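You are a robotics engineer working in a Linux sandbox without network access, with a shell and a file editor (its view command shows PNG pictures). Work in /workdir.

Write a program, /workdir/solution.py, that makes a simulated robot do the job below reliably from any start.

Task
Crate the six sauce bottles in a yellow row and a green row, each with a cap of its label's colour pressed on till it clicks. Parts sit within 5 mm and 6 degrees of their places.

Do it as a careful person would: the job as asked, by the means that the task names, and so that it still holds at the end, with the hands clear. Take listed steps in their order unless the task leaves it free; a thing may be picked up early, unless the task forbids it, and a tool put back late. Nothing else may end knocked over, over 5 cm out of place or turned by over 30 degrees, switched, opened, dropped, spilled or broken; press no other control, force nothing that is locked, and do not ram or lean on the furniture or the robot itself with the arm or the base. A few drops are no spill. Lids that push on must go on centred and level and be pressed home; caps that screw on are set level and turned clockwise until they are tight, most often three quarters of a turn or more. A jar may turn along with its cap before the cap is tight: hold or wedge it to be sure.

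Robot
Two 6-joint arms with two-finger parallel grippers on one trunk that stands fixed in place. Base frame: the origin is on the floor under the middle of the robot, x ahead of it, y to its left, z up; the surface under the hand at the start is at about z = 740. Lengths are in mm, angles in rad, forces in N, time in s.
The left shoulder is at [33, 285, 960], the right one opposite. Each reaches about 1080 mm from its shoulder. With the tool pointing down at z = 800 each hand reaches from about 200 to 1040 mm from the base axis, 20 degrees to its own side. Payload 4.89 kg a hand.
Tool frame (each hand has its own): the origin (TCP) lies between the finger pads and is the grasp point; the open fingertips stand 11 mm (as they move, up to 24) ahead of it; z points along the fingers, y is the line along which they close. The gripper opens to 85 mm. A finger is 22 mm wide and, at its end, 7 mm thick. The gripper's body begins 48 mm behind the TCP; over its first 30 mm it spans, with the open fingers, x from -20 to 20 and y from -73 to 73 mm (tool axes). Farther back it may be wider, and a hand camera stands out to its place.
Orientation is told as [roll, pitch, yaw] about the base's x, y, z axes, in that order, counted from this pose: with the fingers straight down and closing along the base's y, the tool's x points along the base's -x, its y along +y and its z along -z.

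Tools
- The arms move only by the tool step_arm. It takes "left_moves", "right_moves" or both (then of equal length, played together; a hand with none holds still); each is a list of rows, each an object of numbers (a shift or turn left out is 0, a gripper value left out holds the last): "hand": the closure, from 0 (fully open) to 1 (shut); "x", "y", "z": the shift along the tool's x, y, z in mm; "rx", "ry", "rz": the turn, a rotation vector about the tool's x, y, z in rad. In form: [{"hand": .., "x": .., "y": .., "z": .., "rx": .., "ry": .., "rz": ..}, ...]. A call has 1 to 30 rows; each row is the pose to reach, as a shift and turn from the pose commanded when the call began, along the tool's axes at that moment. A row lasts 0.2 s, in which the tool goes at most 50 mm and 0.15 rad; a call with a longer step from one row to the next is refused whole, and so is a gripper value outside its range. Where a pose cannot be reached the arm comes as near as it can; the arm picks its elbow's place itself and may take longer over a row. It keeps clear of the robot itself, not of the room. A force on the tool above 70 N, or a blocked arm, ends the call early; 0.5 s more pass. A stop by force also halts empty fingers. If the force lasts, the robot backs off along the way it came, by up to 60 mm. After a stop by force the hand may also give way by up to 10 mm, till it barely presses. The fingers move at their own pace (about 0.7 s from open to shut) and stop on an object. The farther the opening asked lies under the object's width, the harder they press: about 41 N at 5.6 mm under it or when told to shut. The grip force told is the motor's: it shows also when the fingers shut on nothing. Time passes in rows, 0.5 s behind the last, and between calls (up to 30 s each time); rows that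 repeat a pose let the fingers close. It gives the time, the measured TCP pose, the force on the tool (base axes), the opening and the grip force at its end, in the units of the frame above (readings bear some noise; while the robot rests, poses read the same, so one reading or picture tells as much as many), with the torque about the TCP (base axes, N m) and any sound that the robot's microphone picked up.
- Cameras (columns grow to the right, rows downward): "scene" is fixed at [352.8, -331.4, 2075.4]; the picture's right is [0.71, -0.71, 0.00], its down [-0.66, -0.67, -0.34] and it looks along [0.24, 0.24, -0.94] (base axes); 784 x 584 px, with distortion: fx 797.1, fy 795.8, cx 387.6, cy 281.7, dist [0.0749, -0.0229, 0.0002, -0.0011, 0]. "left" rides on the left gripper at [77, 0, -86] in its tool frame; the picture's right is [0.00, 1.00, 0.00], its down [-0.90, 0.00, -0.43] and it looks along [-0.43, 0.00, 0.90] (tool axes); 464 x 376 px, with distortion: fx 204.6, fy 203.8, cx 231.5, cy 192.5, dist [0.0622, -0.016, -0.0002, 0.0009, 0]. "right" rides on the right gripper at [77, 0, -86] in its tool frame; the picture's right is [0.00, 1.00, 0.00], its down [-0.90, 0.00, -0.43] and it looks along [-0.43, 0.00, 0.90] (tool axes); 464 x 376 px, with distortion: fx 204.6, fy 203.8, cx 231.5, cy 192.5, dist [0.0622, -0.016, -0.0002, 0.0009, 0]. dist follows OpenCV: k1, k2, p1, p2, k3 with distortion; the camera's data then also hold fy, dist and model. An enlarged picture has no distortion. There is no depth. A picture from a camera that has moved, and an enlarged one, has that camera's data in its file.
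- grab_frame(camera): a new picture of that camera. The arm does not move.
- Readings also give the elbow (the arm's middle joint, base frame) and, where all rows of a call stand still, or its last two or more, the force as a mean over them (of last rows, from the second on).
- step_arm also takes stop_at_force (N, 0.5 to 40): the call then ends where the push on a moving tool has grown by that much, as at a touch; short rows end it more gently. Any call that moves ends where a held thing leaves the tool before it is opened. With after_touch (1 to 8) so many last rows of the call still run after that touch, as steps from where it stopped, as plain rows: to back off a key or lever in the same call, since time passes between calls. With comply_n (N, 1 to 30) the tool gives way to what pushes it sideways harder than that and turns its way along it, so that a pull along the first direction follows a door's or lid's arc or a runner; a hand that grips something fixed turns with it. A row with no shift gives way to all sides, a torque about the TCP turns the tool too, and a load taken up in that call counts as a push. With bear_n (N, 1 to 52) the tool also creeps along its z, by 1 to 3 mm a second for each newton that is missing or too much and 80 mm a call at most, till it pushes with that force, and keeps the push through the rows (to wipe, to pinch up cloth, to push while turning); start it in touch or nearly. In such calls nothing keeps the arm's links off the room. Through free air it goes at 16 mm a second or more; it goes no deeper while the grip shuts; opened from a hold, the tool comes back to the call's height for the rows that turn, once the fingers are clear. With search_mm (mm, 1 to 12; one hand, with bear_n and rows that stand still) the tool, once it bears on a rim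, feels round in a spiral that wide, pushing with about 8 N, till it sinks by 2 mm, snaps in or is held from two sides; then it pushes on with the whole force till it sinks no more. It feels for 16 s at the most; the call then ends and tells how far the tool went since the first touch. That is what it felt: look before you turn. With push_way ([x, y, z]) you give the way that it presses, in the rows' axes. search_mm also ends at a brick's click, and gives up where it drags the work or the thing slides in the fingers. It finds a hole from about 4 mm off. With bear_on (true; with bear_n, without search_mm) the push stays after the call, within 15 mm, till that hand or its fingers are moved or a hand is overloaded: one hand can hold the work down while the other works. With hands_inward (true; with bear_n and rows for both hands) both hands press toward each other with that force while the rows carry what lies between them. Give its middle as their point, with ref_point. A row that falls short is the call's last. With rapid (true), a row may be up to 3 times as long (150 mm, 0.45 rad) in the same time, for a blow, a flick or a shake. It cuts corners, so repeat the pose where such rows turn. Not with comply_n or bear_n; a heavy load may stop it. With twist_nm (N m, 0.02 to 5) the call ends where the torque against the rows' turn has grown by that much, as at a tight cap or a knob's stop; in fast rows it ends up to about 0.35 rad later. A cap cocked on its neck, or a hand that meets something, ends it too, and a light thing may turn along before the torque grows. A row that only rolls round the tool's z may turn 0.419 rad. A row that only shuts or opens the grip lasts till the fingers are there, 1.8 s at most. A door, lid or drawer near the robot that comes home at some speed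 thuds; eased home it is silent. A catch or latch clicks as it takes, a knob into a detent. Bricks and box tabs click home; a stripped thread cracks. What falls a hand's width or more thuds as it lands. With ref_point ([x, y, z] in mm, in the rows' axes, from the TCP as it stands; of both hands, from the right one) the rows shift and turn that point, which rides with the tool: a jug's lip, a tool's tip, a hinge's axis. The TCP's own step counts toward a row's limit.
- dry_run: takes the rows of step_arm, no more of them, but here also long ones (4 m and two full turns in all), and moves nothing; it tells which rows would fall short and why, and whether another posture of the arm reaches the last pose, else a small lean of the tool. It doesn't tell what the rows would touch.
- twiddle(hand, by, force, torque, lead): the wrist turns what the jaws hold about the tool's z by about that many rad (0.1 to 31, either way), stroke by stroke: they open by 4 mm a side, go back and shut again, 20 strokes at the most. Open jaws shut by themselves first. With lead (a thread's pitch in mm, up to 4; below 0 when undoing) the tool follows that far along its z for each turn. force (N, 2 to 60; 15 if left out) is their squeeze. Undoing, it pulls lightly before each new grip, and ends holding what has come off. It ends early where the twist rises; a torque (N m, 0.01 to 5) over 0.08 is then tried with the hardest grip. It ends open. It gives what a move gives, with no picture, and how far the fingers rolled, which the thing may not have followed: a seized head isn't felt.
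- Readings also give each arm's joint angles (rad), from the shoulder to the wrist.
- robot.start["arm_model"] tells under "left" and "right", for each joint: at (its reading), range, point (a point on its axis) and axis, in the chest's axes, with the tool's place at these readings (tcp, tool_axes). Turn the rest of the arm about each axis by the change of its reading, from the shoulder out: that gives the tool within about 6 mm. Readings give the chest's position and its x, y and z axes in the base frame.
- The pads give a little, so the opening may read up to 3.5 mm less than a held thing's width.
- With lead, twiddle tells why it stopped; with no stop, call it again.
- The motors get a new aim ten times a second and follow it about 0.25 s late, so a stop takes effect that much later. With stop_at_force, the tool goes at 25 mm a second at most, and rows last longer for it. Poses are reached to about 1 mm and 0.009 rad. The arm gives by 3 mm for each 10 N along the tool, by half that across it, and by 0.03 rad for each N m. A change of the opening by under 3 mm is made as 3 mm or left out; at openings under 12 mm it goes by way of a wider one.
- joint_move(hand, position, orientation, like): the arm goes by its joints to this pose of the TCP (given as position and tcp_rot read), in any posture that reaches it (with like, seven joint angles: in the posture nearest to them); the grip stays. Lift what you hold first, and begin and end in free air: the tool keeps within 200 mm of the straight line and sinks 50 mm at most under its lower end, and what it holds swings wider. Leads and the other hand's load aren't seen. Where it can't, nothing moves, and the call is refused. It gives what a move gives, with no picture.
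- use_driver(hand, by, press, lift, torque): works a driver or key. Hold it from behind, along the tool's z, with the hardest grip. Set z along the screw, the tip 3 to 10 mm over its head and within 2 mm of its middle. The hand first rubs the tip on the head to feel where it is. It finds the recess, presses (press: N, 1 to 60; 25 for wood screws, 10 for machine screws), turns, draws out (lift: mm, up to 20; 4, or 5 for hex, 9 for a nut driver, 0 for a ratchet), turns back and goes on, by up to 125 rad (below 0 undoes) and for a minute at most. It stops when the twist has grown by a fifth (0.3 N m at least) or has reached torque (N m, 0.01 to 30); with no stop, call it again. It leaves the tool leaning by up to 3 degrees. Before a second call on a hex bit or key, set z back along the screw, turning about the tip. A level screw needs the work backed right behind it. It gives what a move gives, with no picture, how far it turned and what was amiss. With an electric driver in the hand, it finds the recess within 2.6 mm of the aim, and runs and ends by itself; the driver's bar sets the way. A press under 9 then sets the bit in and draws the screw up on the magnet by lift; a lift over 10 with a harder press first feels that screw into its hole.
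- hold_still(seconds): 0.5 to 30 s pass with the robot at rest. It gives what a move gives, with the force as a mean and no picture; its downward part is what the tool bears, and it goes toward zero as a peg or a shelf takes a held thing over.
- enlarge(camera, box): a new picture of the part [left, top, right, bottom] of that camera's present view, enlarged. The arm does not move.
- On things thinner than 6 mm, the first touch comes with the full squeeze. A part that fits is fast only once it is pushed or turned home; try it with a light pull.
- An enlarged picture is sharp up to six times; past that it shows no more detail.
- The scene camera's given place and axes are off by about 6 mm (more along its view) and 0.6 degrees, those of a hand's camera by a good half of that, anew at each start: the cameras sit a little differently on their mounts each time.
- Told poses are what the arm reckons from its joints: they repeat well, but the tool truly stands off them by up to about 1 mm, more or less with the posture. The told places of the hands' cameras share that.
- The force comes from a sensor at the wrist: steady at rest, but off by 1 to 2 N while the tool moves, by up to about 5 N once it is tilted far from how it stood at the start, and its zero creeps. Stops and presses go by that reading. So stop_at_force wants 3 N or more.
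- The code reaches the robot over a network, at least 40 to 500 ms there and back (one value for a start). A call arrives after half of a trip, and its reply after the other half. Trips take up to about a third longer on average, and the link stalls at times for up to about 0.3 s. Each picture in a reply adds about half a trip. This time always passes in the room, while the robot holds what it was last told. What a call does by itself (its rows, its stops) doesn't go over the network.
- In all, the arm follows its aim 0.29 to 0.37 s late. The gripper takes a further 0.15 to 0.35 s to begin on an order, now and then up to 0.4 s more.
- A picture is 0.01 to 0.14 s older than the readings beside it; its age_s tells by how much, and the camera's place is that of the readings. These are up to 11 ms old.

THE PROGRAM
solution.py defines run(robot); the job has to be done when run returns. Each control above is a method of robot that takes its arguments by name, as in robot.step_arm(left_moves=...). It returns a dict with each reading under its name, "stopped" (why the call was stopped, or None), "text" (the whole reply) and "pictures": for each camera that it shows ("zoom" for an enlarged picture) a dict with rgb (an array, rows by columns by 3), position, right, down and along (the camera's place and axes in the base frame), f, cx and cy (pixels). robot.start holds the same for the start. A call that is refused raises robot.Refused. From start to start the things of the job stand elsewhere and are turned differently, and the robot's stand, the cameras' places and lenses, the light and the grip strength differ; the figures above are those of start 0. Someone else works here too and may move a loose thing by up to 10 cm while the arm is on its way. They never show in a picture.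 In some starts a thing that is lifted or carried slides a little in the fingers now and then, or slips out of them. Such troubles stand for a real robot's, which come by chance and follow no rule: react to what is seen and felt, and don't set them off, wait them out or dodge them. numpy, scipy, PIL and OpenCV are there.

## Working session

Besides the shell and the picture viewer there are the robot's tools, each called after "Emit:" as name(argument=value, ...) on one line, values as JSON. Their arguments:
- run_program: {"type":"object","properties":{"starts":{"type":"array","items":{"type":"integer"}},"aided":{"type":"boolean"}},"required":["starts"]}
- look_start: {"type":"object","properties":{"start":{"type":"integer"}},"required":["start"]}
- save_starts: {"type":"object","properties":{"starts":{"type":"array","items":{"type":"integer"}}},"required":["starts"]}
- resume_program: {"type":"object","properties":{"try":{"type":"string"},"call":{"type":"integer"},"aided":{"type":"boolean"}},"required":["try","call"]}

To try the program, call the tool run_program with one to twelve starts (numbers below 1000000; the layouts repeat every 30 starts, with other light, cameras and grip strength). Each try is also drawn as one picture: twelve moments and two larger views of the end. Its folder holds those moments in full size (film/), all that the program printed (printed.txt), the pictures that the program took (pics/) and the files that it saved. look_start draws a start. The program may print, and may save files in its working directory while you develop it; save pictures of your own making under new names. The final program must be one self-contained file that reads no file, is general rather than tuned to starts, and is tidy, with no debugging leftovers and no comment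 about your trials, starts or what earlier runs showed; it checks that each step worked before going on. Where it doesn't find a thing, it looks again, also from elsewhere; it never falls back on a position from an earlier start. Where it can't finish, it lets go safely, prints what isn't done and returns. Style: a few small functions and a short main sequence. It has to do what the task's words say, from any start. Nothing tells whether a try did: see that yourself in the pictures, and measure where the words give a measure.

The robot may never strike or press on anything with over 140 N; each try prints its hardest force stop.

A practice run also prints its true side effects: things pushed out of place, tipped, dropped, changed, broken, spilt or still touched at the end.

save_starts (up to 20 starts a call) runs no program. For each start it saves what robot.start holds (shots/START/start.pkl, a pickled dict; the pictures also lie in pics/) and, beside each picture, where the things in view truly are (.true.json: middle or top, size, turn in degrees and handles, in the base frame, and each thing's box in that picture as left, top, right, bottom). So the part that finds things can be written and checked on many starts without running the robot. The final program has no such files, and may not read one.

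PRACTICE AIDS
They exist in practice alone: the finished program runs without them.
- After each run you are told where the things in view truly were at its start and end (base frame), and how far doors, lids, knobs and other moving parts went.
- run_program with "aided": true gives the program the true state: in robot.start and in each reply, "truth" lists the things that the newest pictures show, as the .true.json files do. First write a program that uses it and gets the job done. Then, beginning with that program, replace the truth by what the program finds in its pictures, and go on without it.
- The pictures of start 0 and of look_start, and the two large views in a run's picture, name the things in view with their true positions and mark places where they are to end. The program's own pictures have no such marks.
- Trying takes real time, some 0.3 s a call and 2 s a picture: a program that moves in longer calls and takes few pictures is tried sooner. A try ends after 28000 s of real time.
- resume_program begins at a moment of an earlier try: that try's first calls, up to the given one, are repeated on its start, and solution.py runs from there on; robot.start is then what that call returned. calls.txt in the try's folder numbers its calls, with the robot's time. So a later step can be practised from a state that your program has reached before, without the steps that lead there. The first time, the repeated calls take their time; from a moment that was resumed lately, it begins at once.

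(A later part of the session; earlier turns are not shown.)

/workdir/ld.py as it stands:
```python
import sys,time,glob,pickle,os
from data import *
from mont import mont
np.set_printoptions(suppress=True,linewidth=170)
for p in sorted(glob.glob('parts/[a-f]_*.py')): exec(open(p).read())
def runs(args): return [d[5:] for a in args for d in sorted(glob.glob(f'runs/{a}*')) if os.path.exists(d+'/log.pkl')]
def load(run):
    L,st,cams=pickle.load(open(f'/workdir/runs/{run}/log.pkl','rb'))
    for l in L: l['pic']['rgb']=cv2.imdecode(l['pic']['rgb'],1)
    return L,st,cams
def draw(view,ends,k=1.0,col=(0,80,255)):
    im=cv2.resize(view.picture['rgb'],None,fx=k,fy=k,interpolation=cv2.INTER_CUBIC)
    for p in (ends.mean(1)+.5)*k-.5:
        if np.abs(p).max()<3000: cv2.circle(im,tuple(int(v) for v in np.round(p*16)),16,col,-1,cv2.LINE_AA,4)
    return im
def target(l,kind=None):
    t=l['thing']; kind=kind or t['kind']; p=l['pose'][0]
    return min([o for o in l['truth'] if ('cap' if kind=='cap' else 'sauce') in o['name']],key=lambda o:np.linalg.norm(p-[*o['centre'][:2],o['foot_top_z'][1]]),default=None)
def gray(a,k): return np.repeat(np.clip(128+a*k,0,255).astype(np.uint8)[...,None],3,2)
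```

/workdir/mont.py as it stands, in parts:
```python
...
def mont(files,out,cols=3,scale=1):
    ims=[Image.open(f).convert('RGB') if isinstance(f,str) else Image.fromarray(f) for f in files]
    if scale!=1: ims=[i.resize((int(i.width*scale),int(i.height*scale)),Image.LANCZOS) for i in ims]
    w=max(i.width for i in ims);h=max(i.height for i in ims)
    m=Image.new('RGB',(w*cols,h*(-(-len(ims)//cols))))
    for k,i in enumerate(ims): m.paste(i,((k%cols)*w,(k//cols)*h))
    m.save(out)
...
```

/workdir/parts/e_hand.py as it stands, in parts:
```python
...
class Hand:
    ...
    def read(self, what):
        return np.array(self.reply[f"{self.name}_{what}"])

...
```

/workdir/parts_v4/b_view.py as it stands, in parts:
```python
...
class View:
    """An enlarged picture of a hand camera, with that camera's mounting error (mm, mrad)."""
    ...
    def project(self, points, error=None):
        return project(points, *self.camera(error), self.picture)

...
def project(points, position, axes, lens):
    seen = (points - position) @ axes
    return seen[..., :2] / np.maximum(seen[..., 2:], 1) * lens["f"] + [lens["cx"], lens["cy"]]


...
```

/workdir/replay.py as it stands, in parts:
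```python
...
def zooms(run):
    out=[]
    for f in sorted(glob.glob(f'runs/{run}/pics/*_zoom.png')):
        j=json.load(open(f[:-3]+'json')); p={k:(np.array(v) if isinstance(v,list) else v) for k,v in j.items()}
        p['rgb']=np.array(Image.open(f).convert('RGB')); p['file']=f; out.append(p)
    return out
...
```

Emit:
run_program(starts=[148,149,150,151,152,153,154,155,156,157,158,159])

```text
start 148: the program ran to its end; ended at 550 s after 299 calls; force stops 0; side effects: none; picture: runs/030_start148/film.png
truly, at the start (base frame, mm): bottle crate middle [613.0, -25.0, 781.0], turned 121.0 degrees; yellow label sauce bottle middle [546.0, 319.0, 830.0], turned 51.0 degrees; yellow label sauce bottle middle [685.0, -296.0, 830.0], turned 27.0 degrees; yellow label sauce bottle middle [764.0, 214.0, 830.0], turned -176.0 degrees; green label sauce bottle middle [575.0, -207.0, 830.0], turned -92.0 degrees; green label sauce bottle middle [736.0, 328.0, 830.0], turned 3.0 degrees; green label sauce bottle middle [370.0, -151.0, 830.0], turned 133.0 degrees; yellow bottle cap middle [442.0, 80.0, 748.0], turned -28.0 degrees; yellow bottle cap middle [392.0, -60.0, 748.0], turned 150.0 degrees; yellow bottle cap middle [697.0, -206.0, 748.0], turned -139.0 degrees; green bottle cap middle [443.0, 181.0, 748.0], turned 18.0 degrees; green bottle cap middle [602.0, 184.0, 748.0], turned 115.0 degrees; green bottle cap middle [555.0, -342.0, 748.0], turned 1.0 degrees
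truly, at the end (base frame, mm): bottle crate middle [613.0, -25.0, 781.0], turned 121.0 degrees; yellow label sauce bottle middle [583.0, -41.0, 838.0], turned 51.0 degrees; yellow label sauce bottle middle [618.0, -99.0, 838.0], turned 45.0 degrees; yellow label sauce bottle middle [549.0, 16.0, 838.0], turned -170.0 degrees; green label sauce bottle middle [641.0, -9.0, 838.0], turned -34.0 degrees; green label sauce bottle middle [675.0, -63.0, 838.0], turned -27.0 degrees; green label sauce bottle middle [608.0, 49.0, 838.0], turned 178.0 degrees; yellow bottle cap middle [618.0, -99.0, 923.0], turned 1.0 degrees; yellow bottle cap middle [583.0, -41.0, 923.0], turned -166.0 degrees; yellow bottle cap middle [549.0, 16.0, 923.0], turned -70.0 degrees; green bottle cap middle [675.0, -63.0, 923.0], turned 11.0 degrees; green bottle cap middle [608.0, 49.0, 923.0], turned 119.0 degrees; green bottle cap middle [641.0, -9.0, 923.0], turned 72.0 degrees

start 149: the program ran to its end; ended at 792 s after 631 calls; force stops 0; side effects: none; picture: runs/030_start149/film.png
truly, at the start (base frame, mm): bottle crate middle [629.0, -81.0, 781.0], turned -91.0 degrees; yellow label sauce bottle middle [560.0, 153.0, 830.0], turned -33.0 degrees; yellow label sauce bottle middle [586.0, -380.0, 830.0], turned -33.0 degrees; yellow label sauce bottle middle [755.0, -29.0, 830.0], turned -80.0 degrees; green label sauce bottle middle [708.0, -477.0, 830.0], turned -74.0 degrees; green label sauce bottle middle [734.0, 292.0, 830.0], turned 34.0 degrees; green label sauce bottle middle [634.0, -278.0, 830.0], turned 89.0 degrees; yellow bottle cap middle [663.0, 205.0, 748.0], turned -155.0 degrees; yellow bottle cap middle [416.0, -74.0, 748.0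], turned -163.0 degrees; yellow bottle cap middle [428.0, 38.0, 748.0], turned -149.0 degrees; green bottle cap middle [513.0, -159.0, 748.0], turned 136.0 degrees; green bottle cap middle [470.0, 130.0, 748.0], turned 178.0 degrees; green bottle cap middle [470.0, -238.0, 748.0], turned 69.0 degrees; leaflet middle [909.0, -116.0, 873.0], turned -89.0 degrees
truly, at the end (base frame, mm): bottle crate middle [629.0, -81.0, 781.0], turned -91.0 degrees; yellow label sauce bottle middle [597.0, -14.0, 838.0], turned -44.0 degrees; yellow label sauce bottle middle [623.0, -493.0, 768.0], turned 18.0 degrees; yellow label sauce bottle middle [595.0, -81.0, 838.0], turned -62.0 degrees; green label sauce bottle middle [663.0, -16.0, 838.0], turned -36.0 degrees; green label sauce bottle middle [663.0, -81.0, 838.0], turned -10.0 degrees; green label sauce bottle middle [661.0, -147.0, 838.0], turned 130.0 degrees; yellow bottle cap middle [597.0, -14.0, 923.0], turned -174.0 degrees; yellow bottle cap middle [416.0, -74.0, 748.0], turned -163.0 degrees; yellow bottle cap middle [595.0, -81.0, 923.0], turned -146.0 degrees; green bottle cap middle [661.0, -147.0, 923.0], turned 176.0 degrees; green bottle cap middle [663.0, -81.0, 923.0], turned 144.0 degrees; green bottle cap middle [663.0, -16.0, 923.0], turned 93.0 degrees
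Setback with a yellow bottle: it is not in the fingers.
Setback with a yellow bottle: it is not where it was.
Setback with a yellow bottle: it is not where it was.
Setback with a yellow bottle: it is not where it was.
Setback with a yellow bottle: it is not where it was.
Setback with a yellow bottle: it is not where it was.
Not done: a cell of the yellow row has no bottle.

start 150: the program ran to its end; ended at 522 s after 329 calls; force stops 0; side effects: none; picture: runs/030_start150/film.png
truly, at the start (base frame, mm): bottle crate middle [752.0, -21.0, 781.0], turned -14.0 degrees; yellow label sauce bottle middle [760.0, 387.0, 830.0], turned 141.0 degrees; yellow label sauce bottle middle [759.0, -189.0, 830.0], turned -141.0 degrees; yellow label sauce bottle middle [711.0, 187.0, 830.0], turned -3.0 degrees; green label sauce bottle middle [565.0, -335.0, 830.0], turned 119.0 degrees; green label sauce bottle middle [838.0, 198.0, 830.0], turned 84.0 degrees; green label sauce bottle middle [742.0, -315.0, 830.0], turned 179.0 degrees; yellow bottle cap middle [505.0, 109.0, 748.0], turned -52.0 degrees; yellow bottle cap middle [548.0, -180.0, 748.0], turned 2.0 degrees; yellow bottle cap middle [648.0, -206.0, 748.0], turned -5.0 degrees; green bottle cap middle [489.0, 30.0, 748.0], turned -40.0 degrees; green bottle cap middle [577.0, -117.0, 748.0], turned -159.0 degrees; green bottle cap middle [833.0, -293.0, 748.0], turned -153.0 degrees
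truly, at the end (base frame, mm): bottle crate middle [752.0, -21.0, 781.0], turned -14.0 degrees; yellow label sauce bottle middle [745.0, -52.0, 838.0], turned 79.0 degrees; yellow label sauce bottle middle [808.0, -69.0, 838.0], turned -118.0 degrees; yellow label sauce bottle middle [680.0, -37.0, 838.0], turned -35.0 degrees; green label sauce bottle middle [823.0, -4.0, 838.0], turned 138.0 degrees; green label sauce bottle middle [760.0, 11.0, 838.0], turned 70.0 degrees; green label sauce bottle middle [696.0, 27.0, 838.0], turned -169.0 degrees; yellow bottle cap middle [680.0, -37.0, 923.0], turned -70.0 degrees; yellow bottle cap middle [745.0, -52.0, 923.0], turned 4.0 degrees; yellow bottle cap middle [808.0, -69.0, 923.0], turned 7.0 degrees; green bottle cap middle [696.0, 27.0, 923.0], turned -30.0 degrees; green bottle cap middle [760.0, 11.0, 923.0], turned -153.0 degrees; green bottle cap middle [823.0, -4.0, 923.0], turned -134.0 degrees
Setback with a yellow cap: it has moved.

start 151: the program ran to its end; ended at 458 s after 294 calls; force stops 0; side effects: none; picture: runs/030_start151/film.png
truly, at the start (base frame, mm): bottle crate middle [657.0, -94.0, 781.0], turned -90.0 degrees; yellow label sauce bottle middle [736.0, 116.0, 830.0], turned 139.0 degrees; yellow label sauce bottle middle [540.0, -299.0, 830.0], turned -160.0 degrees; yellow label sauce bottle middle [865.0, 235.0, 830.0], turned -58.0 degrees; green label sauce bottle middle [507.0, -199.0, 830.0], turned -45.0 degrees; green label sauce bottle middle [635.0, 101.0, 830.0], turned 86.0 degrees; green label sauce bottle middle [658.0, -324.0, 830.0], turned 19.0 degrees; yellow bottle cap middle [661.0, 240.0, 748.0], turned -95.0 degrees; yellow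 bottle cap middle [535.0, -14.0, 748.0], turned 97.0 degrees; yellow bottle cap middle [772.0, -293.0, 748.0], turned 157.0 degrees; green bottle cap middle [445.0, -338.0, 748.0], turned 134.0 degrees; green bottle cap middle [798.0, -139.0, 748.0], turned -22.0 degrees; green bottle cap middle [445.0, -53.0, 748.0], turned -146.0 degrees
truly, at the end (base frame, mm): bottle crate middle [657.0, -94.0, 781.0], turned -90.0 degrees; yellow label sauce bottle middle [623.0, -92.0, 838.0], turned 121.0 degrees; yellow label sauce bottle middle [623.0, -28.0, 838.0], turned -139.0 degrees; yellow label sauce bottle middle [625.0, -159.0, 838.0], turned -91.0 degrees; green label sauce bottle middle [691.0, -95.0, 838.0], turned -15.0 degrees; green label sauce bottle middle [690.0, -160.0, 838.0], turned 96.0 degrees; green label sauce bottle middle [689.0, -27.0, 838.0], turned 43.0 degrees; yellow bottle cap middle [623.0, -92.0, 923.0], turned -121.0 degrees; yellow bottle cap middle [625.0, -159.0, 923.0], turned 79.0 degrees; yellow bottle cap middle [623.0, -28.0, 923.0], turned -163.0 degrees; green bottle cap middle [689.0, -27.0, 923.0], turned 169.0 degrees; green bottle cap middle [690.0, -160.0, 923.0], turned -20.0 degrees; green bottle cap middle [691.0, -95.0, 923.0], turned -133.0 degrees

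start 152: the program ran to its end; ended at 584 s after 331 calls; force stops 0; side effects: none; picture: runs/030_start152/film.png
truly, at the start (base frame, mm): bottle crate middle [601.0, 120.0, 781.0], turned -79.0 degrees; yellow label sauce bottle middle [777.0, 372.0, 830.0], turned -31.0 degrees; yellow label sauce bottle middle [759.0, -222.0, 830.0], turned 70.0 degrees; yellow label sauce bottle middle [517.0, 483.0, 830.0], turned -55.0 degrees; green label sauce bottle middle [580.0, -99.0, 830.0], turned -121.0 degrees; green label sauce bottle middle [366.0, 270.0, 830.0], turned -46.0 degrees; green label sauce bottle middle [704.0, -131.0, 830.0], turned -93.0 degrees; yellow bottle cap middle [377.0, 66.0, 748.0], turned -168.0 degrees; yellow bottle cap middle [733.0, 75.0, 748.0], turned -124.0 degrees; yellow bottle cap middle [635.0, 304.0, 748.0], turned 173.0 degrees; green bottle cap middle [474.0, 15.0, 748.0], turned -89.0 degrees; green bottle cap middle [557.0, -188.0, 748.0], turned 29.0 degrees; green bottle cap middle [419.0, -37.0, 748.0], turned -96.0 degrees; leaflet middle [894.0, 57.0, 873.0], turned -94.0 degrees
truly, at the end (base frame, mm): bottle crate middle [601.0, 120.0, 781.0], turned -79.0 degrees; yellow label sauce bottle middle [567.0, 115.0, 838.0], turned -58.0 degrees; yellow label sauce bottle middle [556.0, 179.0, 838.0], turned 105.0 degrees; yellow label sauce bottle middle [580.0, 50.0, 838.0], turned -83.0 degrees; green label sauce bottle middle [620.0, 193.0, 838.0], turned -129.0 degrees; green label sauce bottle middle [645.0, 63.0, 838.0], turned -52.0 degrees; green label sauce bottle middle [633.0, 127.0, 838.0], turned -43.0 degrees; yellow bottle cap middle [580.0, 50.0, 923.0], turned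 -155.0 degrees; yellow bottle cap middle [556.0, 179.0, 923.0], turned -6.0 degrees; yellow bottle cap middle [567.0, 115.0, 923.0], turned -146.0 degrees; green bottle cap middle [620.0, 193.0, 923.0], turned -73.0 degrees; green bottle cap middle [645.0, 63.0, 923.0], turned 74.0 degrees
Setback with a green cap: it has moved.

start 153: the program ran to its end; ended at 503 s after 297 calls; force stops 0; side effects: none; picture: runs/030_start153/film.png
truly, at the start (base frame, mm): bottle crate middle [637.0, 44.0, 781.0], turned -92.0 degrees; yellow label sauce bottle middle [395.0, 238.0, 830.0], turned -1.0 degrees; yellow label sauce bottle middle [632.0, -320.0, 830.0], turned 21.0 degrees; yellow label sauce bottle middle [740.0, 257.0, 830.0], turned 72.0 degrees; green label sauce bottle middle [353.0, -1.0, 830.0], turned 87.0 degrees; green label sauce bottle middle [692.0, 368.0, 830.0], turned 116.0 degrees; green label sauce bottle middle [761.0, 91.0, 830.0], turned -169.0 degrees; yellow bottle cap middle [554.0, -148.0, 748.0], turned 163.0 degrees; yellow bottle cap middle [753.0, -194.0, 748.0], turned -29.0 degrees; yellow bottle cap middle [775.0, -129.0, 748.0], turned -7.0 degrees; green bottle cap middle [639.0, 250.0, 748.0], turned 99.0 degrees; green bottle cap middle [473.0, 96.0, 748.0], turned -75.0 degrees; green bottle cap middle [492.0, -253.0, 748.0], turned 10.0 degrees; leaflet middle [909.0, 50.0, 873.0], turned -90.0 degrees
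truly, at the end (base frame, mm): bottle crate middle [637.0, 44.0, 781.0], turned -92.0 degrees; yellow label sauce bottle middle [600.0, -20.0, 838.0], turned -27.0 degrees; yellow label sauce bottle middle [603.0, 45.0, 838.0], turned 52.0 degrees; yellow label sauce bottle middle [605.0, 112.0, 838.0], turned 56.0 degrees; green label sauce bottle middle [667.0, -23.0, 838.0], turned 80.0 degrees; green label sauce bottle middle [671.0, 109.0, 838.0], turned 93.0 degrees; green label sauce bottle middle [669.0, 43.0, 838.0], turned 154.0 degrees; yellow bottle cap middle [605.0, 112.0, 923.0], turned 179.0 degrees; yellow bottle cap middle [603.0, 45.0, 923.0], turned -21.0 degrees; yellow bottle cap middle [600.0, -20.0, 923.0], turned 8.0 degrees; green bottle cap middle [669.0, 43.0, 923.0], turned 68.0 degrees; green bottle cap middle [667.0, -23.0, 923.0], turned -88.0 degrees; green bottle cap middle [671.0, 109.0, 923.0], turned 45.0 degrees

start 154: the program ran to its end; ended at 643 s after 369 calls; force stops 0; side effects: none; picture: runs/030_start154/film.png
truly, at the start (base frame, mm): bottle crate middle [611.0, 44.0, 781.0], turned 97.0 degrees; yellow label sauce bottle middle [696.0, 292.0, 830.0], turned 136.0 degrees; yellow label sauce bottle middle [570.0, -255.0, 830.0], turned -7.0 degrees; yellow label sauce bottle middle [838.0, 394.0, 830.0], turned 108.0 degrees; green label sauce bottle middle [372.0, -160.0, 830.0], turned -132.0 degrees; green label sauce bottle middle [509.0, 413.0, 830.0], turned 161.0 degrees; green label sauce bottle middle [386.0, 30.0, 830.0], turned 158.0 degrees; yellow bottle cap middle [597.0, 224.0, 748.0], turned -18.0 degrees; yellow bottle cap middle [459.0, -133.0, 748.0], turned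 64.0 degrees; yellow bottle cap middle [731.0, 93.0, 748.0], turned 0.0 degrees; green bottle cap middle [398.0, 222.0, 748.0], turned 94.0 degrees; green bottle cap middle [474.0, 204.0, 748.0], turned -165.0 degrees; green bottle cap middle [744.0, -303.0, 748.0], turned -142.0 degrees
truly, at the end (base frame, mm): bottle crate middle [611.0, 44.0, 781.0], turned 97.0 degrees; yellow label sauce bottle middle [579.0, 42.0, 838.0], turned 108.0 degrees; yellow label sauce bottle middle [570.0, 106.0, 838.0], turned 21.0 degrees; yellow label sauce bottle middle [585.0, -24.0, 838.0], turned 85.0 degrees; green label sauce bottle middle [643.0, 47.0, 838.0], turned -103.0 degrees; green label sauce bottle middle [652.0, -17.0, 838.0], turned 128.0 degrees; green label sauce bottle middle [635.0, 114.0, 838.0], turned 165.0 degrees; yellow bottle cap middle [579.0, 42.0, 923.0], turned 9.0 degrees; yellow bottle cap middle [585.0, -24.0, 923.0], turned 81.0 degrees; yellow bottle cap middle [570.0, 106.0, 923.0], turned 114.0 degrees; green bottle cap middle [652.0, -17.0, 923.0], turned 73.0 degrees; green bottle cap middle [643.0, 47.0, 923.0], turned 175.0 degrees; green bottle cap middle [635.0, 114.0, 923.0], turned -110.0 degrees
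Setback with a green cap: it has moved.
Setback with a green cap: it has shifted in the fingers.

start 155: the program ran to its end; ended at 485 s after 298 calls; force stops 0; side effects: none; picture: runs/030_start155/film.png
truly, at the start (base frame, mm): bottle crate middle [732.0, -2.0, 781.0], turned 107.0 degrees; yellow label sauce bottle middle [645.0, 209.0, 830.0], turned -117.0 degrees; yellow label sauce bottle middle [665.0, -365.0, 830.0], turned -38.0 degrees; yellow label sauce bottle middle [748.0, 264.0, 830.0], turned 20.0 degrees; green label sauce bottle middle [565.0, -32.0, 830.0], turned 177.0 degrees; green label sauce bottle middle [647.0, 418.0, 830.0], turned 118.0 degrees; green label sauce bottle middle [526.0, -164.0, 830.0], turned -48.0 degrees; yellow bottle cap middle [460.0, 20.0, 748.0], turned -74.0 degrees; yellow bottle cap middle [618.0, 293.0, 748.0], turned -111.0 degrees; yellow bottle cap middle [690.0, -278.0, 748.0], turned -104.0 degrees; green bottle cap middle [518.0, 105.0, 748.0], turned -171.0 degrees; green bottle cap middle [526.0, -327.0, 748.0], turned -96.0 degrees; green bottle cap middle [427.0, 195.0, 748.0], turned 9.0 degrees
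truly, at the end (base frame, mm): bottle crate middle [732.0, -2.0, 781.0], turned 107.0 degrees; yellow label sauce bottle middle [681.0, 53.0, 838.0], turned -128.0 degrees; yellow label sauce bottle middle [719.0, -75.0, 838.0], turned -16.0 degrees; yellow label sauce bottle middle [699.0, -10.0, 838.0], turned -2.0 degrees; green label sauce bottle middle [744.0, 71.0, 838.0], turned 177.0 degrees; green label sauce bottle middle [762.0, 10.0, 838.0], turned 88.0 degrees; green label sauce bottle middle [783.0, -56.0, 838.0], turned -51.0 degrees; yellow bottle cap middle [681.0, 53.0, 923.0], turned -60.0 degrees; yellow bottle cap middle [719.0, -75.0, 923.0], turned -120.0 degrees; yellow bottle cap middle [699.0, -10.0, 923.0], turned -54.0 degrees; green bottle cap middle [744.0, 71.0, 923.0], turned -163.0 degrees; green bottle cap middle [783.0, -56.0, 923.0], turned -36.0 degrees; green bottle cap middle [762.0, 10.0, 923.0], turned 10.0 degrees

start 156: the program ran to its end; ended at 583 s after 298 calls; force stops 0; side effects: none; picture: runs/030_start156/film.png
truly, at the start (base frame, mm): bottle crate middle [692.0, 56.0, 781.0], turned -23.0 degrees; yellow label sauce bottle middle [471.0, 150.0, 830.0], turned -94.0 degrees; yellow label sauce bottle middle [773.0, -312.0, 830.0], turned 107.0 degrees; yellow label sauce bottle middle [632.0, 264.0, 830.0], turned -47.0 degrees; green label sauce bottle middle [438.0, -167.0, 830.0], turned 24.0 degrees; green label sauce bottle middle [727.0, 339.0, 830.0], turned -99.0 degrees; green label sauce bottle middle [677.0, -120.0, 830.0], turned 178.0 degrees; yellow bottle cap middle [745.0, 237.0, 748.0], turned -131.0 degrees; yellow bottle cap middle [485.0, 269.0, 748.0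], turned 8.0 degrees; yellow bottle cap middle [461.0, 33.0, 748.0], turned 5.0 degrees; green bottle cap middle [507.0, -58.0, 748.0], turned 30.0 degrees; green bottle cap middle [666.0, 436.0, 748.0], turned -152.0 degrees; green bottle cap middle [695.0, -258.0, 748.0], turned -28.0 degrees
truly, at the end (base frame, mm): bottle crate middle [692.0, 56.0, 781.0], turned -23.0 degrees; yellow label sauce bottle middle [619.0, 52.0, 838.0], turned -124.0 degrees; yellow label sauce bottle middle [739.0, -1.0, 838.0], turned 129.0 degrees; yellow label sauce bottle middle [680.0, 26.0, 838.0], turned -94.0 degrees; green label sauce bottle middle [705.0, 87.0, 838.0], turned 54.0 degrees; green label sauce bottle middle [765.0, 60.0, 838.0], turned -119.0 degrees; green label sauce bottle middle [644.0, 112.0, 838.0], turned 164.0 degrees; yellow bottle cap middle [619.0, 52.0, 923.0], turned 179.0 degrees; yellow bottle cap middle [739.0, -1.0, 923.0], turned -35.0 degrees; yellow bottle cap middle [680.0, 26.0, 923.0], turned -23.0 degrees; green bottle cap middle [705.0, 87.0, 923.0], turned 50.0 degrees; green bottle cap middle [765.0, 60.0, 923.0], turned 180.0 degrees; green bottle cap middle [644.0, 112.0, 923.0], turned -14.0 degrees

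start 157: the program ran to its end; ended at 503 s after 298 calls; force stops 0; side effects: none; picture: runs/030_start157/film.png
truly, at the start (base frame, mm): bottle crate middle [669.0, 24.0, 781.0], turned 118.0 degrees; yellow label sauce bottle middle [461.0, 222.0, 830.0], turned -100.0 degrees; yellow label sauce bottle middle [691.0, -166.0, 830.0], turned -167.0 degrees; yellow label sauce bottle middle [464.0, 127.0, 830.0], turned 76.0 degrees; green label sauce bottle middle [482.0, -112.0, 830.0], turned 92.0 degrees; green label sauce bottle middle [585.0, 443.0, 830.0], turned 0.0 degrees; green label sauce bottle middle [571.0, -166.0, 830.0], turned -170.0 degrees; yellow bottle cap middle [512.0, 328.0, 748.0], turned -154.0 degrees; yellow bottle cap middle [316.0, 188.0, 748.0], turned -18.0 degrees; yellow bottle cap middle [472.0, -22.0, 748.0], turned -21.0 degrees; green bottle cap middle [699.0, 278.0, 748.0], turned -87.0 degrees; green bottle cap middle [393.0, -68.0, 748.0], turned 136.0 degrees; green bottle cap middle [451.0, -243.0, 748.0], turned 100.0 degrees
truly, at the end (base frame, mm): bottle crate middle [669.0, 24.0, 781.0], turned 118.0 degrees; yellow label sauce bottle middle [641.0, 11.0, 838.0], turned -94.0 degrees; yellow label sauce bottle middle [670.0, -51.0, 838.0], turned -158.0 degrees; yellow label sauce bottle middle [607.0, 68.0, 838.0], turned 93.0 degrees; green label sauce bottle middle [667.0, 98.0, 838.0], turned 116.0 degrees; green label sauce bottle middle [729.0, -18.0, 838.0], turned -35.0 degrees; green label sauce bottle middle [699.0, 39.0, 838.0], turned -115.0 degrees; yellow bottle cap middle [670.0, -51.0, 923.0], turned -165.0 degrees; yellow bottle cap middle [641.0, 11.0,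 923.0], turned 4.0 degrees; yellow bottle cap middle [607.0, 68.0, 923.0], turned 9.0 degrees; green bottle cap middle [729.0, -18.0, 923.0], turned -108.0 degrees; green bottle cap middle [667.0, 98.0, 923.0], turned 163.0 degrees; green bottle cap middle [699.0, 39.0, 923.0], turned 156.0 degrees

start 158: the program ran to its end; ended at 560 s after 327 calls; force stops 0; side effects: none; picture: runs/030_start158/film.png
truly, at the start (base frame, mm): bottle crate middle [643.0, -19.0, 781.0], turned -87.0 degrees; yellow label sauce bottle middle [661.0, 322.0, 830.0], turned 22.0 degrees; yellow label sauce bottle middle [508.0, -401.0, 830.0], turned -90.0 degrees; yellow label sauce bottle middle [648.0, 199.0, 830.0], turned 172.0 degrees; green label sauce bottle middle [696.0, -219.0, 830.0], turned 92.0 degrees; green label sauce bottle middle [404.0, 170.0, 830.0], turned 113.0 degrees; green label sauce bottle middle [397.0, -211.0, 830.0], turned -98.0 degrees; yellow bottle cap middle [568.0, 192.0, 748.0], turned -47.0 degrees; yellow bottle cap middle [477.0, -44.0, 748.0], turned -77.0 degrees; yellow bottle cap middle [372.0, 79.0, 748.0], turned -45.0 degrees; green bottle cap middle [507.0, -170.0, 748.0], turned -179.0 degrees; green bottle cap middle [587.0, -270.0, 748.0], turned -24.0 degrees; green bottle cap middle [406.0, -114.0, 748.0], turned -144.0 degrees; leaflet middle [891.0, -79.0, 873.0], turned -99.0 degrees
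truly, at the end (base frame, mm): bottle crate middle [643.0, -19.0, 781.0], turned -87.0 degrees; yellow label sauce bottle middle [610.0, -19.0, 838.0], turned -7.0 degrees; yellow label sauce bottle middle [613.0, -87.0, 838.0], turned -66.0 degrees; yellow label sauce bottle middle [605.0, 47.0, 838.0], turned 158.0 degrees; green label sauce bottle middle [680.0, -83.0, 838.0], turned 104.0 degrees; green label sauce bottle middle [676.0, -17.0, 838.0], turned 98.0 degrees; green label sauce bottle middle [672.0, 49.0, 838.0], turned -78.0 degrees; yellow bottle cap middle [613.0, -87.0, 923.0], turned -65.0 degrees; yellow bottle cap middle [605.0, 47.0, 923.0], turned -78.0 degrees; yellow bottle cap middle [610.0, -19.0, 923.0], turned -36.0 degrees; green bottle cap middle [676.0, -17.0, 923.0], turned -160.0 degrees; green bottle cap middle [680.0, -83.0, 923.0], turned 18.0 degrees; green bottle cap middle [672.0, 49.0, 923.0], turned -136.0 degrees
Setback with a yellow bottle: it is not in the fingers.

start 159: the program ran to its end; ended at 653 s after 331 calls; force stops 0; side effects: none; picture: runs/030_start159/film.png
truly, at the start (base frame, mm): bottle crate middle [669.0, 19.0, 781.0], turned -87.0 degrees; yellow label sauce bottle middle [522.0, 202.0, 830.0], turned 124.0 degrees; yellow label sauce bottle middle [707.0, -242.0, 830.0], turned 160.0 degrees; yellow label sauce bottle middle [798.0, 102.0, 830.0], turned -80.0 degrees; green label sauce bottle middle [621.0, -217.0, 830.0], turned -103.0 degrees; green label sauce bottle middle [631.0, 275.0, 830.0], turned -4.0 degrees; green label sauce bottle middle [805.0, -216.0, 830.0], turned -93.0 degrees; yellow bottle cap middle [776.0, 190.0, 748.0], turned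 82.0 degrees; yellow bottle cap middle [675.0, 202.0, 748.0], turned -145.0 degrees; yellow bottle cap middle [739.0, -163.0, 748.0], turned -86.0 degrees; green bottle cap middle [531.0, 309.0, 748.0], turned 6.0 degrees; green bottle cap middle [489.0, -7.0, 748.0], turned 83.0 degrees; green bottle cap middle [538.0, 123.0, 748.0], turned 112.0 degrees
truly, at the end (base frame, mm): bottle crate middle [669.0, 19.0, 781.0], turned -87.0 degrees; yellow label sauce bottle middle [636.0, 19.0, 838.0], turned 114.0 degrees; yellow label sauce bottle middle [639.0, -49.0, 838.0], turned 178.0 degrees; yellow label sauce bottle middle [633.0, 85.0, 838.0], turned -101.0 degrees; green label sauce bottle middle [701.0, 21.0, 838.0], turned -58.0 degrees; green label sauce bottle middle [704.0, -44.0, 838.0], turned -25.0 degrees; green label sauce bottle middle [698.0, 86.0, 838.0], turned -41.0 degrees; yellow bottle cap middle [639.0, -49.0, 923.0], turned 46.0 degrees; yellow bottle cap middle [633.0, 85.0, 923.0], turned -125.0 degrees; yellow bottle cap middle [636.0, 19.0, 923.0], turned -100.0 degrees; green bottle cap middle [704.0, -44.0, 923.0], turned -1.0 degrees; green bottle cap middle [701.0, 21.0, 923.0], turned 44.0 degrees; green bottle cap middle [698.0, 86.0, 923.0], turned 132.0 degrees
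Setback with a green cap: it has moved.
```

View /workdir/runs/030_start149/film.png

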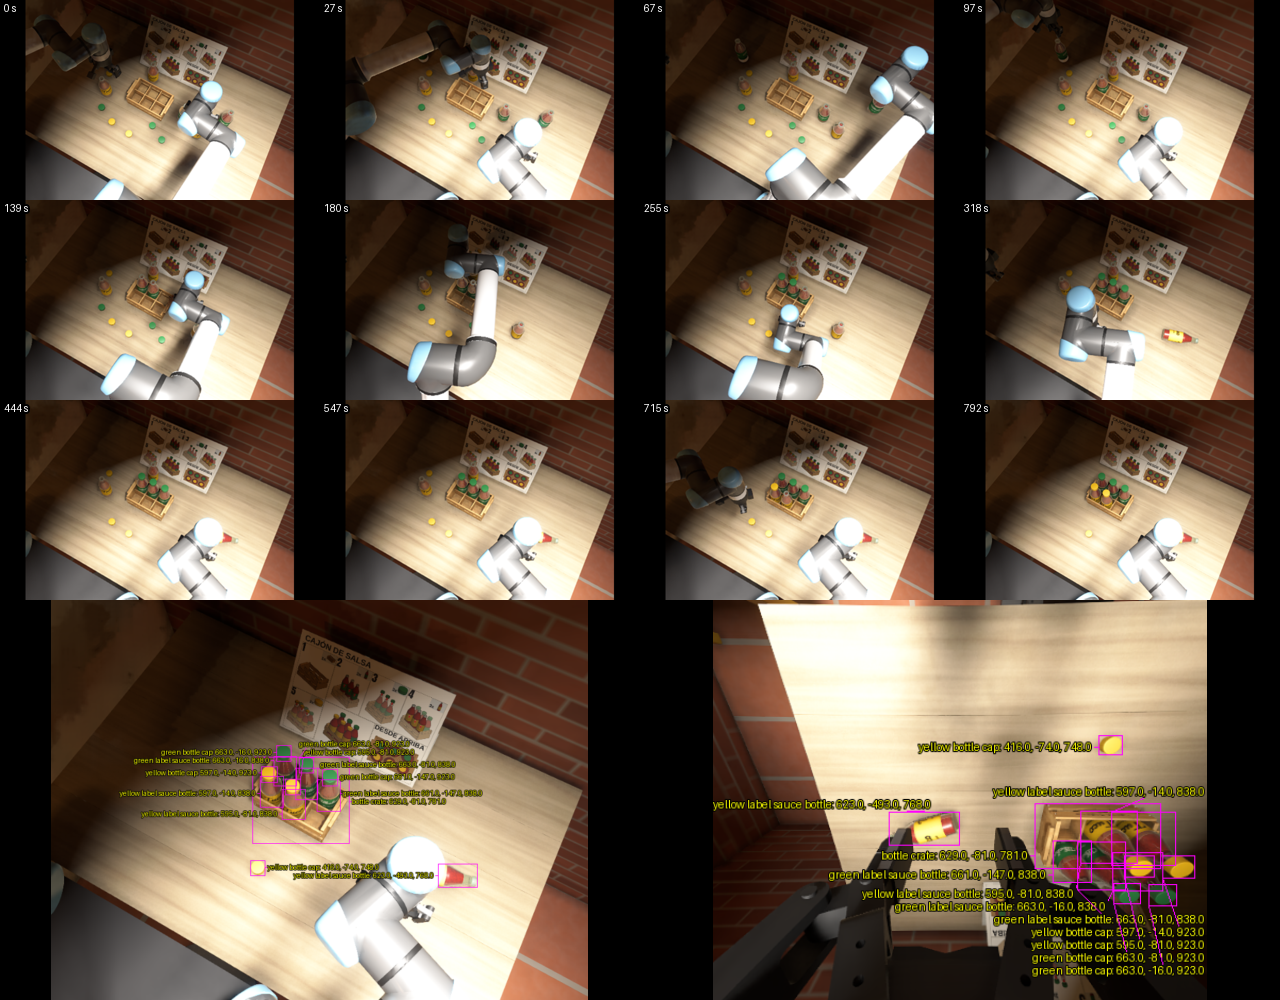

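```bash
cd /workdir; grep -H "Setback\|Not " runs/0{18,19,20,21,22,23,30}_*/printed.txt | grep -v "where it was\|has moved" | sed 's/runs.//; s/.printed.txt//'; for r in 030_start152 030_start154; do echo $r; ls runs/$r/pics | grep zoom.png | tail -90 | sed 's/_zoom.png//' | tr '\n' ' '; echo; done; sed -n 175,215p runs/030_start149/calls.txt | tr '\n' ';'
```

```text
018_start101:Setback with a yellow cap: it is not in the fingers.
018_start108:Setback with a yellow bottle: it is not in the fingers.
018_start109:Setback with a green cap: it has the other colour.
018_start110:Not done: a cell of the yellow row has no cap.
020_start120:Setback with a green bottle: it is not in the fingers.
021_start124:Setback with a yellow cap: it is not in the fingers.
021_start128:Setback with a green bottle: it is not in the fingers.
021_start128:Setback with a green bottle: it is not in the fingers.
021_start128:Setback with a yellow bottle: it is not in the fingers.
022_start124:Setback with a green cap: it is not in the fingers.
023_start142:Setback with a yellow cap: it is not on the bottle.
023_start142:Not done: a cell of the yellow row has no cap.
023_start144:Setback with a yellow bottle: it is not in the fingers.
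030_start149:Setback with a yellow bottle: it is not in the fingers.
030_start149:Not done: a cell of the yellow row has no bottle.
030_start154:Setback with a green cap: it has shifted in the fingers.
030_start158:Setback with a yellow bottle: it is not in the fingers.
030_start152
020 021 022 027 029 032 034 039 041 044 046 051 054 062 065 071 078 080 088 090 097 103 106 113 116 122 128 130 138 144 150 154 156 158 165 166 167 168 170 171 172 173 175 176 177 179 181 182 183 184 188 191 198 204 211 215 217 225 230 237 242 244 250 253 258 262 264 271 273 279 284 286 293 295 300 306 308 316 321 327 330 333 340 345 352 355 357 364 370 376 
030_start154
087 090 096 102 104 112 114 120 126 128 130 137 138 139 140 142 143 144 145 148 149 150 151 153 154 155 156 161 163 171 176 183 186 189 196 202 208 213 215 231 232 233 234 236 237 238 239 241 242 243 244 246 247 248 249 254 256 264 269 275 280 282 289 291 296 300 303 309 311 317 322 324 331 333 338 342 344 352 357 363 368 370 377 382 389 392 394 402 407 413 
175 286.6 s step_arm;176 287.7 s step_arm;177 289.4 s step_arm;178 290.4 s step_arm;179 292.1 s step_arm;180 294.4 s step_arm;181 297.8 s step_arm;182 297.9 s enlarge;183 298.1 s enlarge;184 298.3 s enlarge;185 298.4 s enlarge;186 300.8 s step_arm;187 301.0 s enlarge;188 301.1 s enlarge;189 301.4 s enlarge;190 301.5 s enlarge;191 304.3 s step_arm;192 304.4 s enlarge;193 304.6 s enlarge;194 304.8 s enlarge;195 305.0 s enlarge;196 307.4 s step_arm;197 307.5 s enlarge;198 307.7 s enlarge;199 307.9 s enlarge;200 308.0 s enlarge;201 311.4 s step_arm;202 314.8 s step_arm;203 317.9 s step_arm;204 318.0 s enlarge;205 318.2 s enlarge;206 318.3 s enlarge;207 318.5 s enlarge;208 320.8 s step_arm;209 320.9 s enlarge;210 321.1 s enlarge;211 321.4 s enlarge;212 321.6 s enlarge;213 324.3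 s step_arm;214 324.4 s enlarge;215 324.6 s enlarge;
```

```bash
cd /workdir; cat > t_m.py <<'EOF'
exec(open('replay.py').read())
from PIL import Image
L=lambda f:cv2.resize(np.array(Image.open(f).convert('RGB')),(464,380))
ims=[L(sorted(glob.glob('runs/030_start152/film/*.png'))[-1])]+[L(f'runs/030_start152/pics/{i:03d}_zoom.png') for i in (204,230,262)]
ims+=[L(f'runs/030_start154/pics/{i:03d}_zoom.png') for i in (213,215,254,256)]
mont(ims,'v/m.png',4,0.7)
for i in (213,215,254,256):
    j=json.load(open(f'runs/030_start154/pics/{i:03d}_zoom.json')); print(i,np.round(j['position'],1),np.round(j['along'],2))
EOF
python t_m.py; sed -n 183,205p runs/030_start154/calls.txt | tr '\n' ';'; echo; sed -n 166,176p runs/030_start149/calls.txt | tr '\n' ';'
```

```text
213 [ 595.4 -328.8 1085.7] [ 0.38  0.19 -0.9 ]
215 [ 596.3 -328.5  897.1] [ 0.39  0.19 -0.9 ]
254 [ 594.6 -328.8 1085. ] [ 0.38  0.2  -0.9 ]
256 [ 596.4 -327.3  897.4] [ 0.38  0.2  -0.9 ]
183 311.3 s enlarge;184 314.2 s step_arm;185 316.3 s step_arm;186 317.6 s step_arm;187 320.0 s step_arm;188 321.1 s step_arm;189 323.6 s step_arm;190 325.9 s step_arm;191 327.2 s step_arm;192 328.5 s step_arm;193 329.5 s step_arm;194 331.8 s step_arm;195 335.3 s step_arm;196 338.8 s step_arm;197 339.0 s enlarge;198 339.4 s enlarge;199 339.9 s enlarge;200 340.3 s enlarge;201 342.9 s step_arm;202 343.2 s enlarge;203 343.6 s enlarge;204 344.0 s enlarge;205 344.4 s enlarge;
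166 274.3 s step_arm;167 275.7 s step_arm;168 275.8 s enlarge;169 279.2 s step_arm;170 280.9 s step_arm;171 281.1 s enlarge;172 282.3 s step_arm;173 282.4 s enlarge;174 285.1 s step_arm;175 286.6 s step_arm;176 287.7 s step_arm;
```

View /workdir/v/m.png

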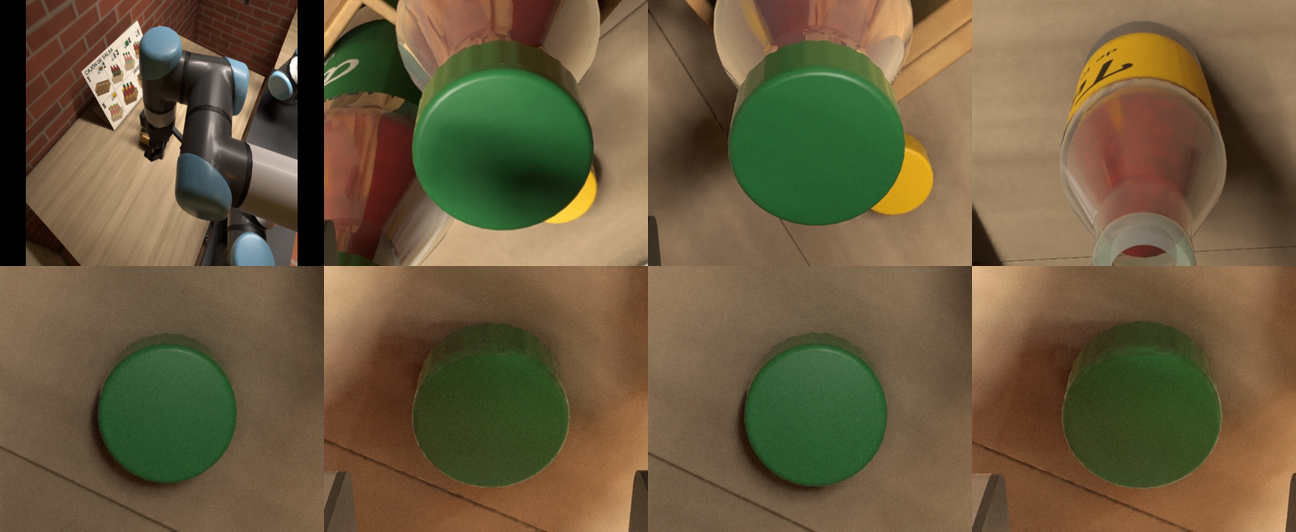

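View /workdir/runs/030_start152/film.png

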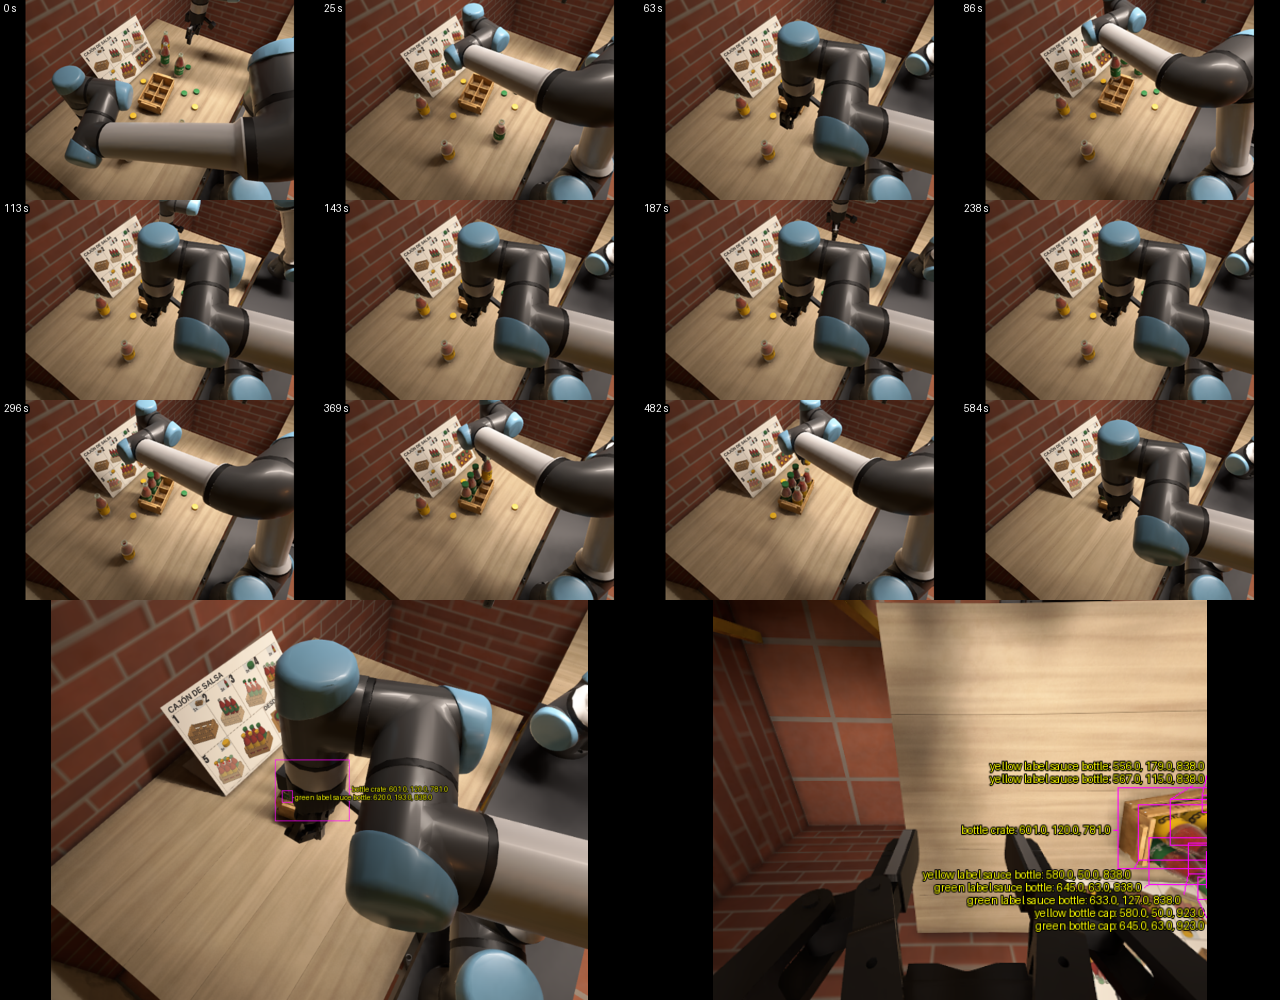

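```bash
cd /workdir; cat > t_m.py <<'EOF'
exec(open('replay.py').read())
from PIL import Image
L=lambda f:cv2.resize(np.array(Image.open(f).convert('RGB')),(464,380))
ims=[L(f'runs/030_start152/pics/{i:03d}_zoom.png') for i in (316,340,364)]
Z=zooms('030_start149'); P=np.array([[623,-493,768.]])
k=0
for p in Z:
    n=int(p['file'].split('/')[-1][:3])
    if n<200: continue
    uv=View(p,np.zeros(6)).project(P)[0]
    if (uv>60).all() and uv[0]<404 and uv[1]<320:
        k+=1
        if k in (1,2,4,7,9,12,14,16,20):
            im=cv2.getRectSubPix(p['rgb'],(232,190),tuple(map(float,uv))) if p['f']<450 else p['rgb']
            ims.append(cv2.resize(im,(464,380))); print(n,round(p['f']),p['position'].round(),uv.round())
print(k)
mont(ims,'v/m.png',4,0.7)
EOF
python t_m.py; ls runs/017_start1; sed -n 1,200p parts/d_survey.py | head -5
```

```text
216 365 [ 434. -110. 1260.] [129. 302.]
227 365 [ 599. -309. 1247.] [231.  99.]
245 365 [ 450. -155. 1247.] [144. 232.]
263 815 [ 536. -470. 1105.] [201. 192.]
280 365 [ 599. -310. 1247.] [229.  99.]
303 365 [ 450. -355. 1246.] [291. 230.]
316 816 [ 537. -469. 1106.] [203. 192.]
334 365 [ 450. -354. 1246.] [292. 231.]
369 815 [ 538. -471. 1105.] [206. 189.]
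44
calls.txt
film
film.png
log.pkl
pics
printed.txt
solution.py


# ---------------------------------------------------------------- finding things on the table

GRID_STEP = 3.0
```

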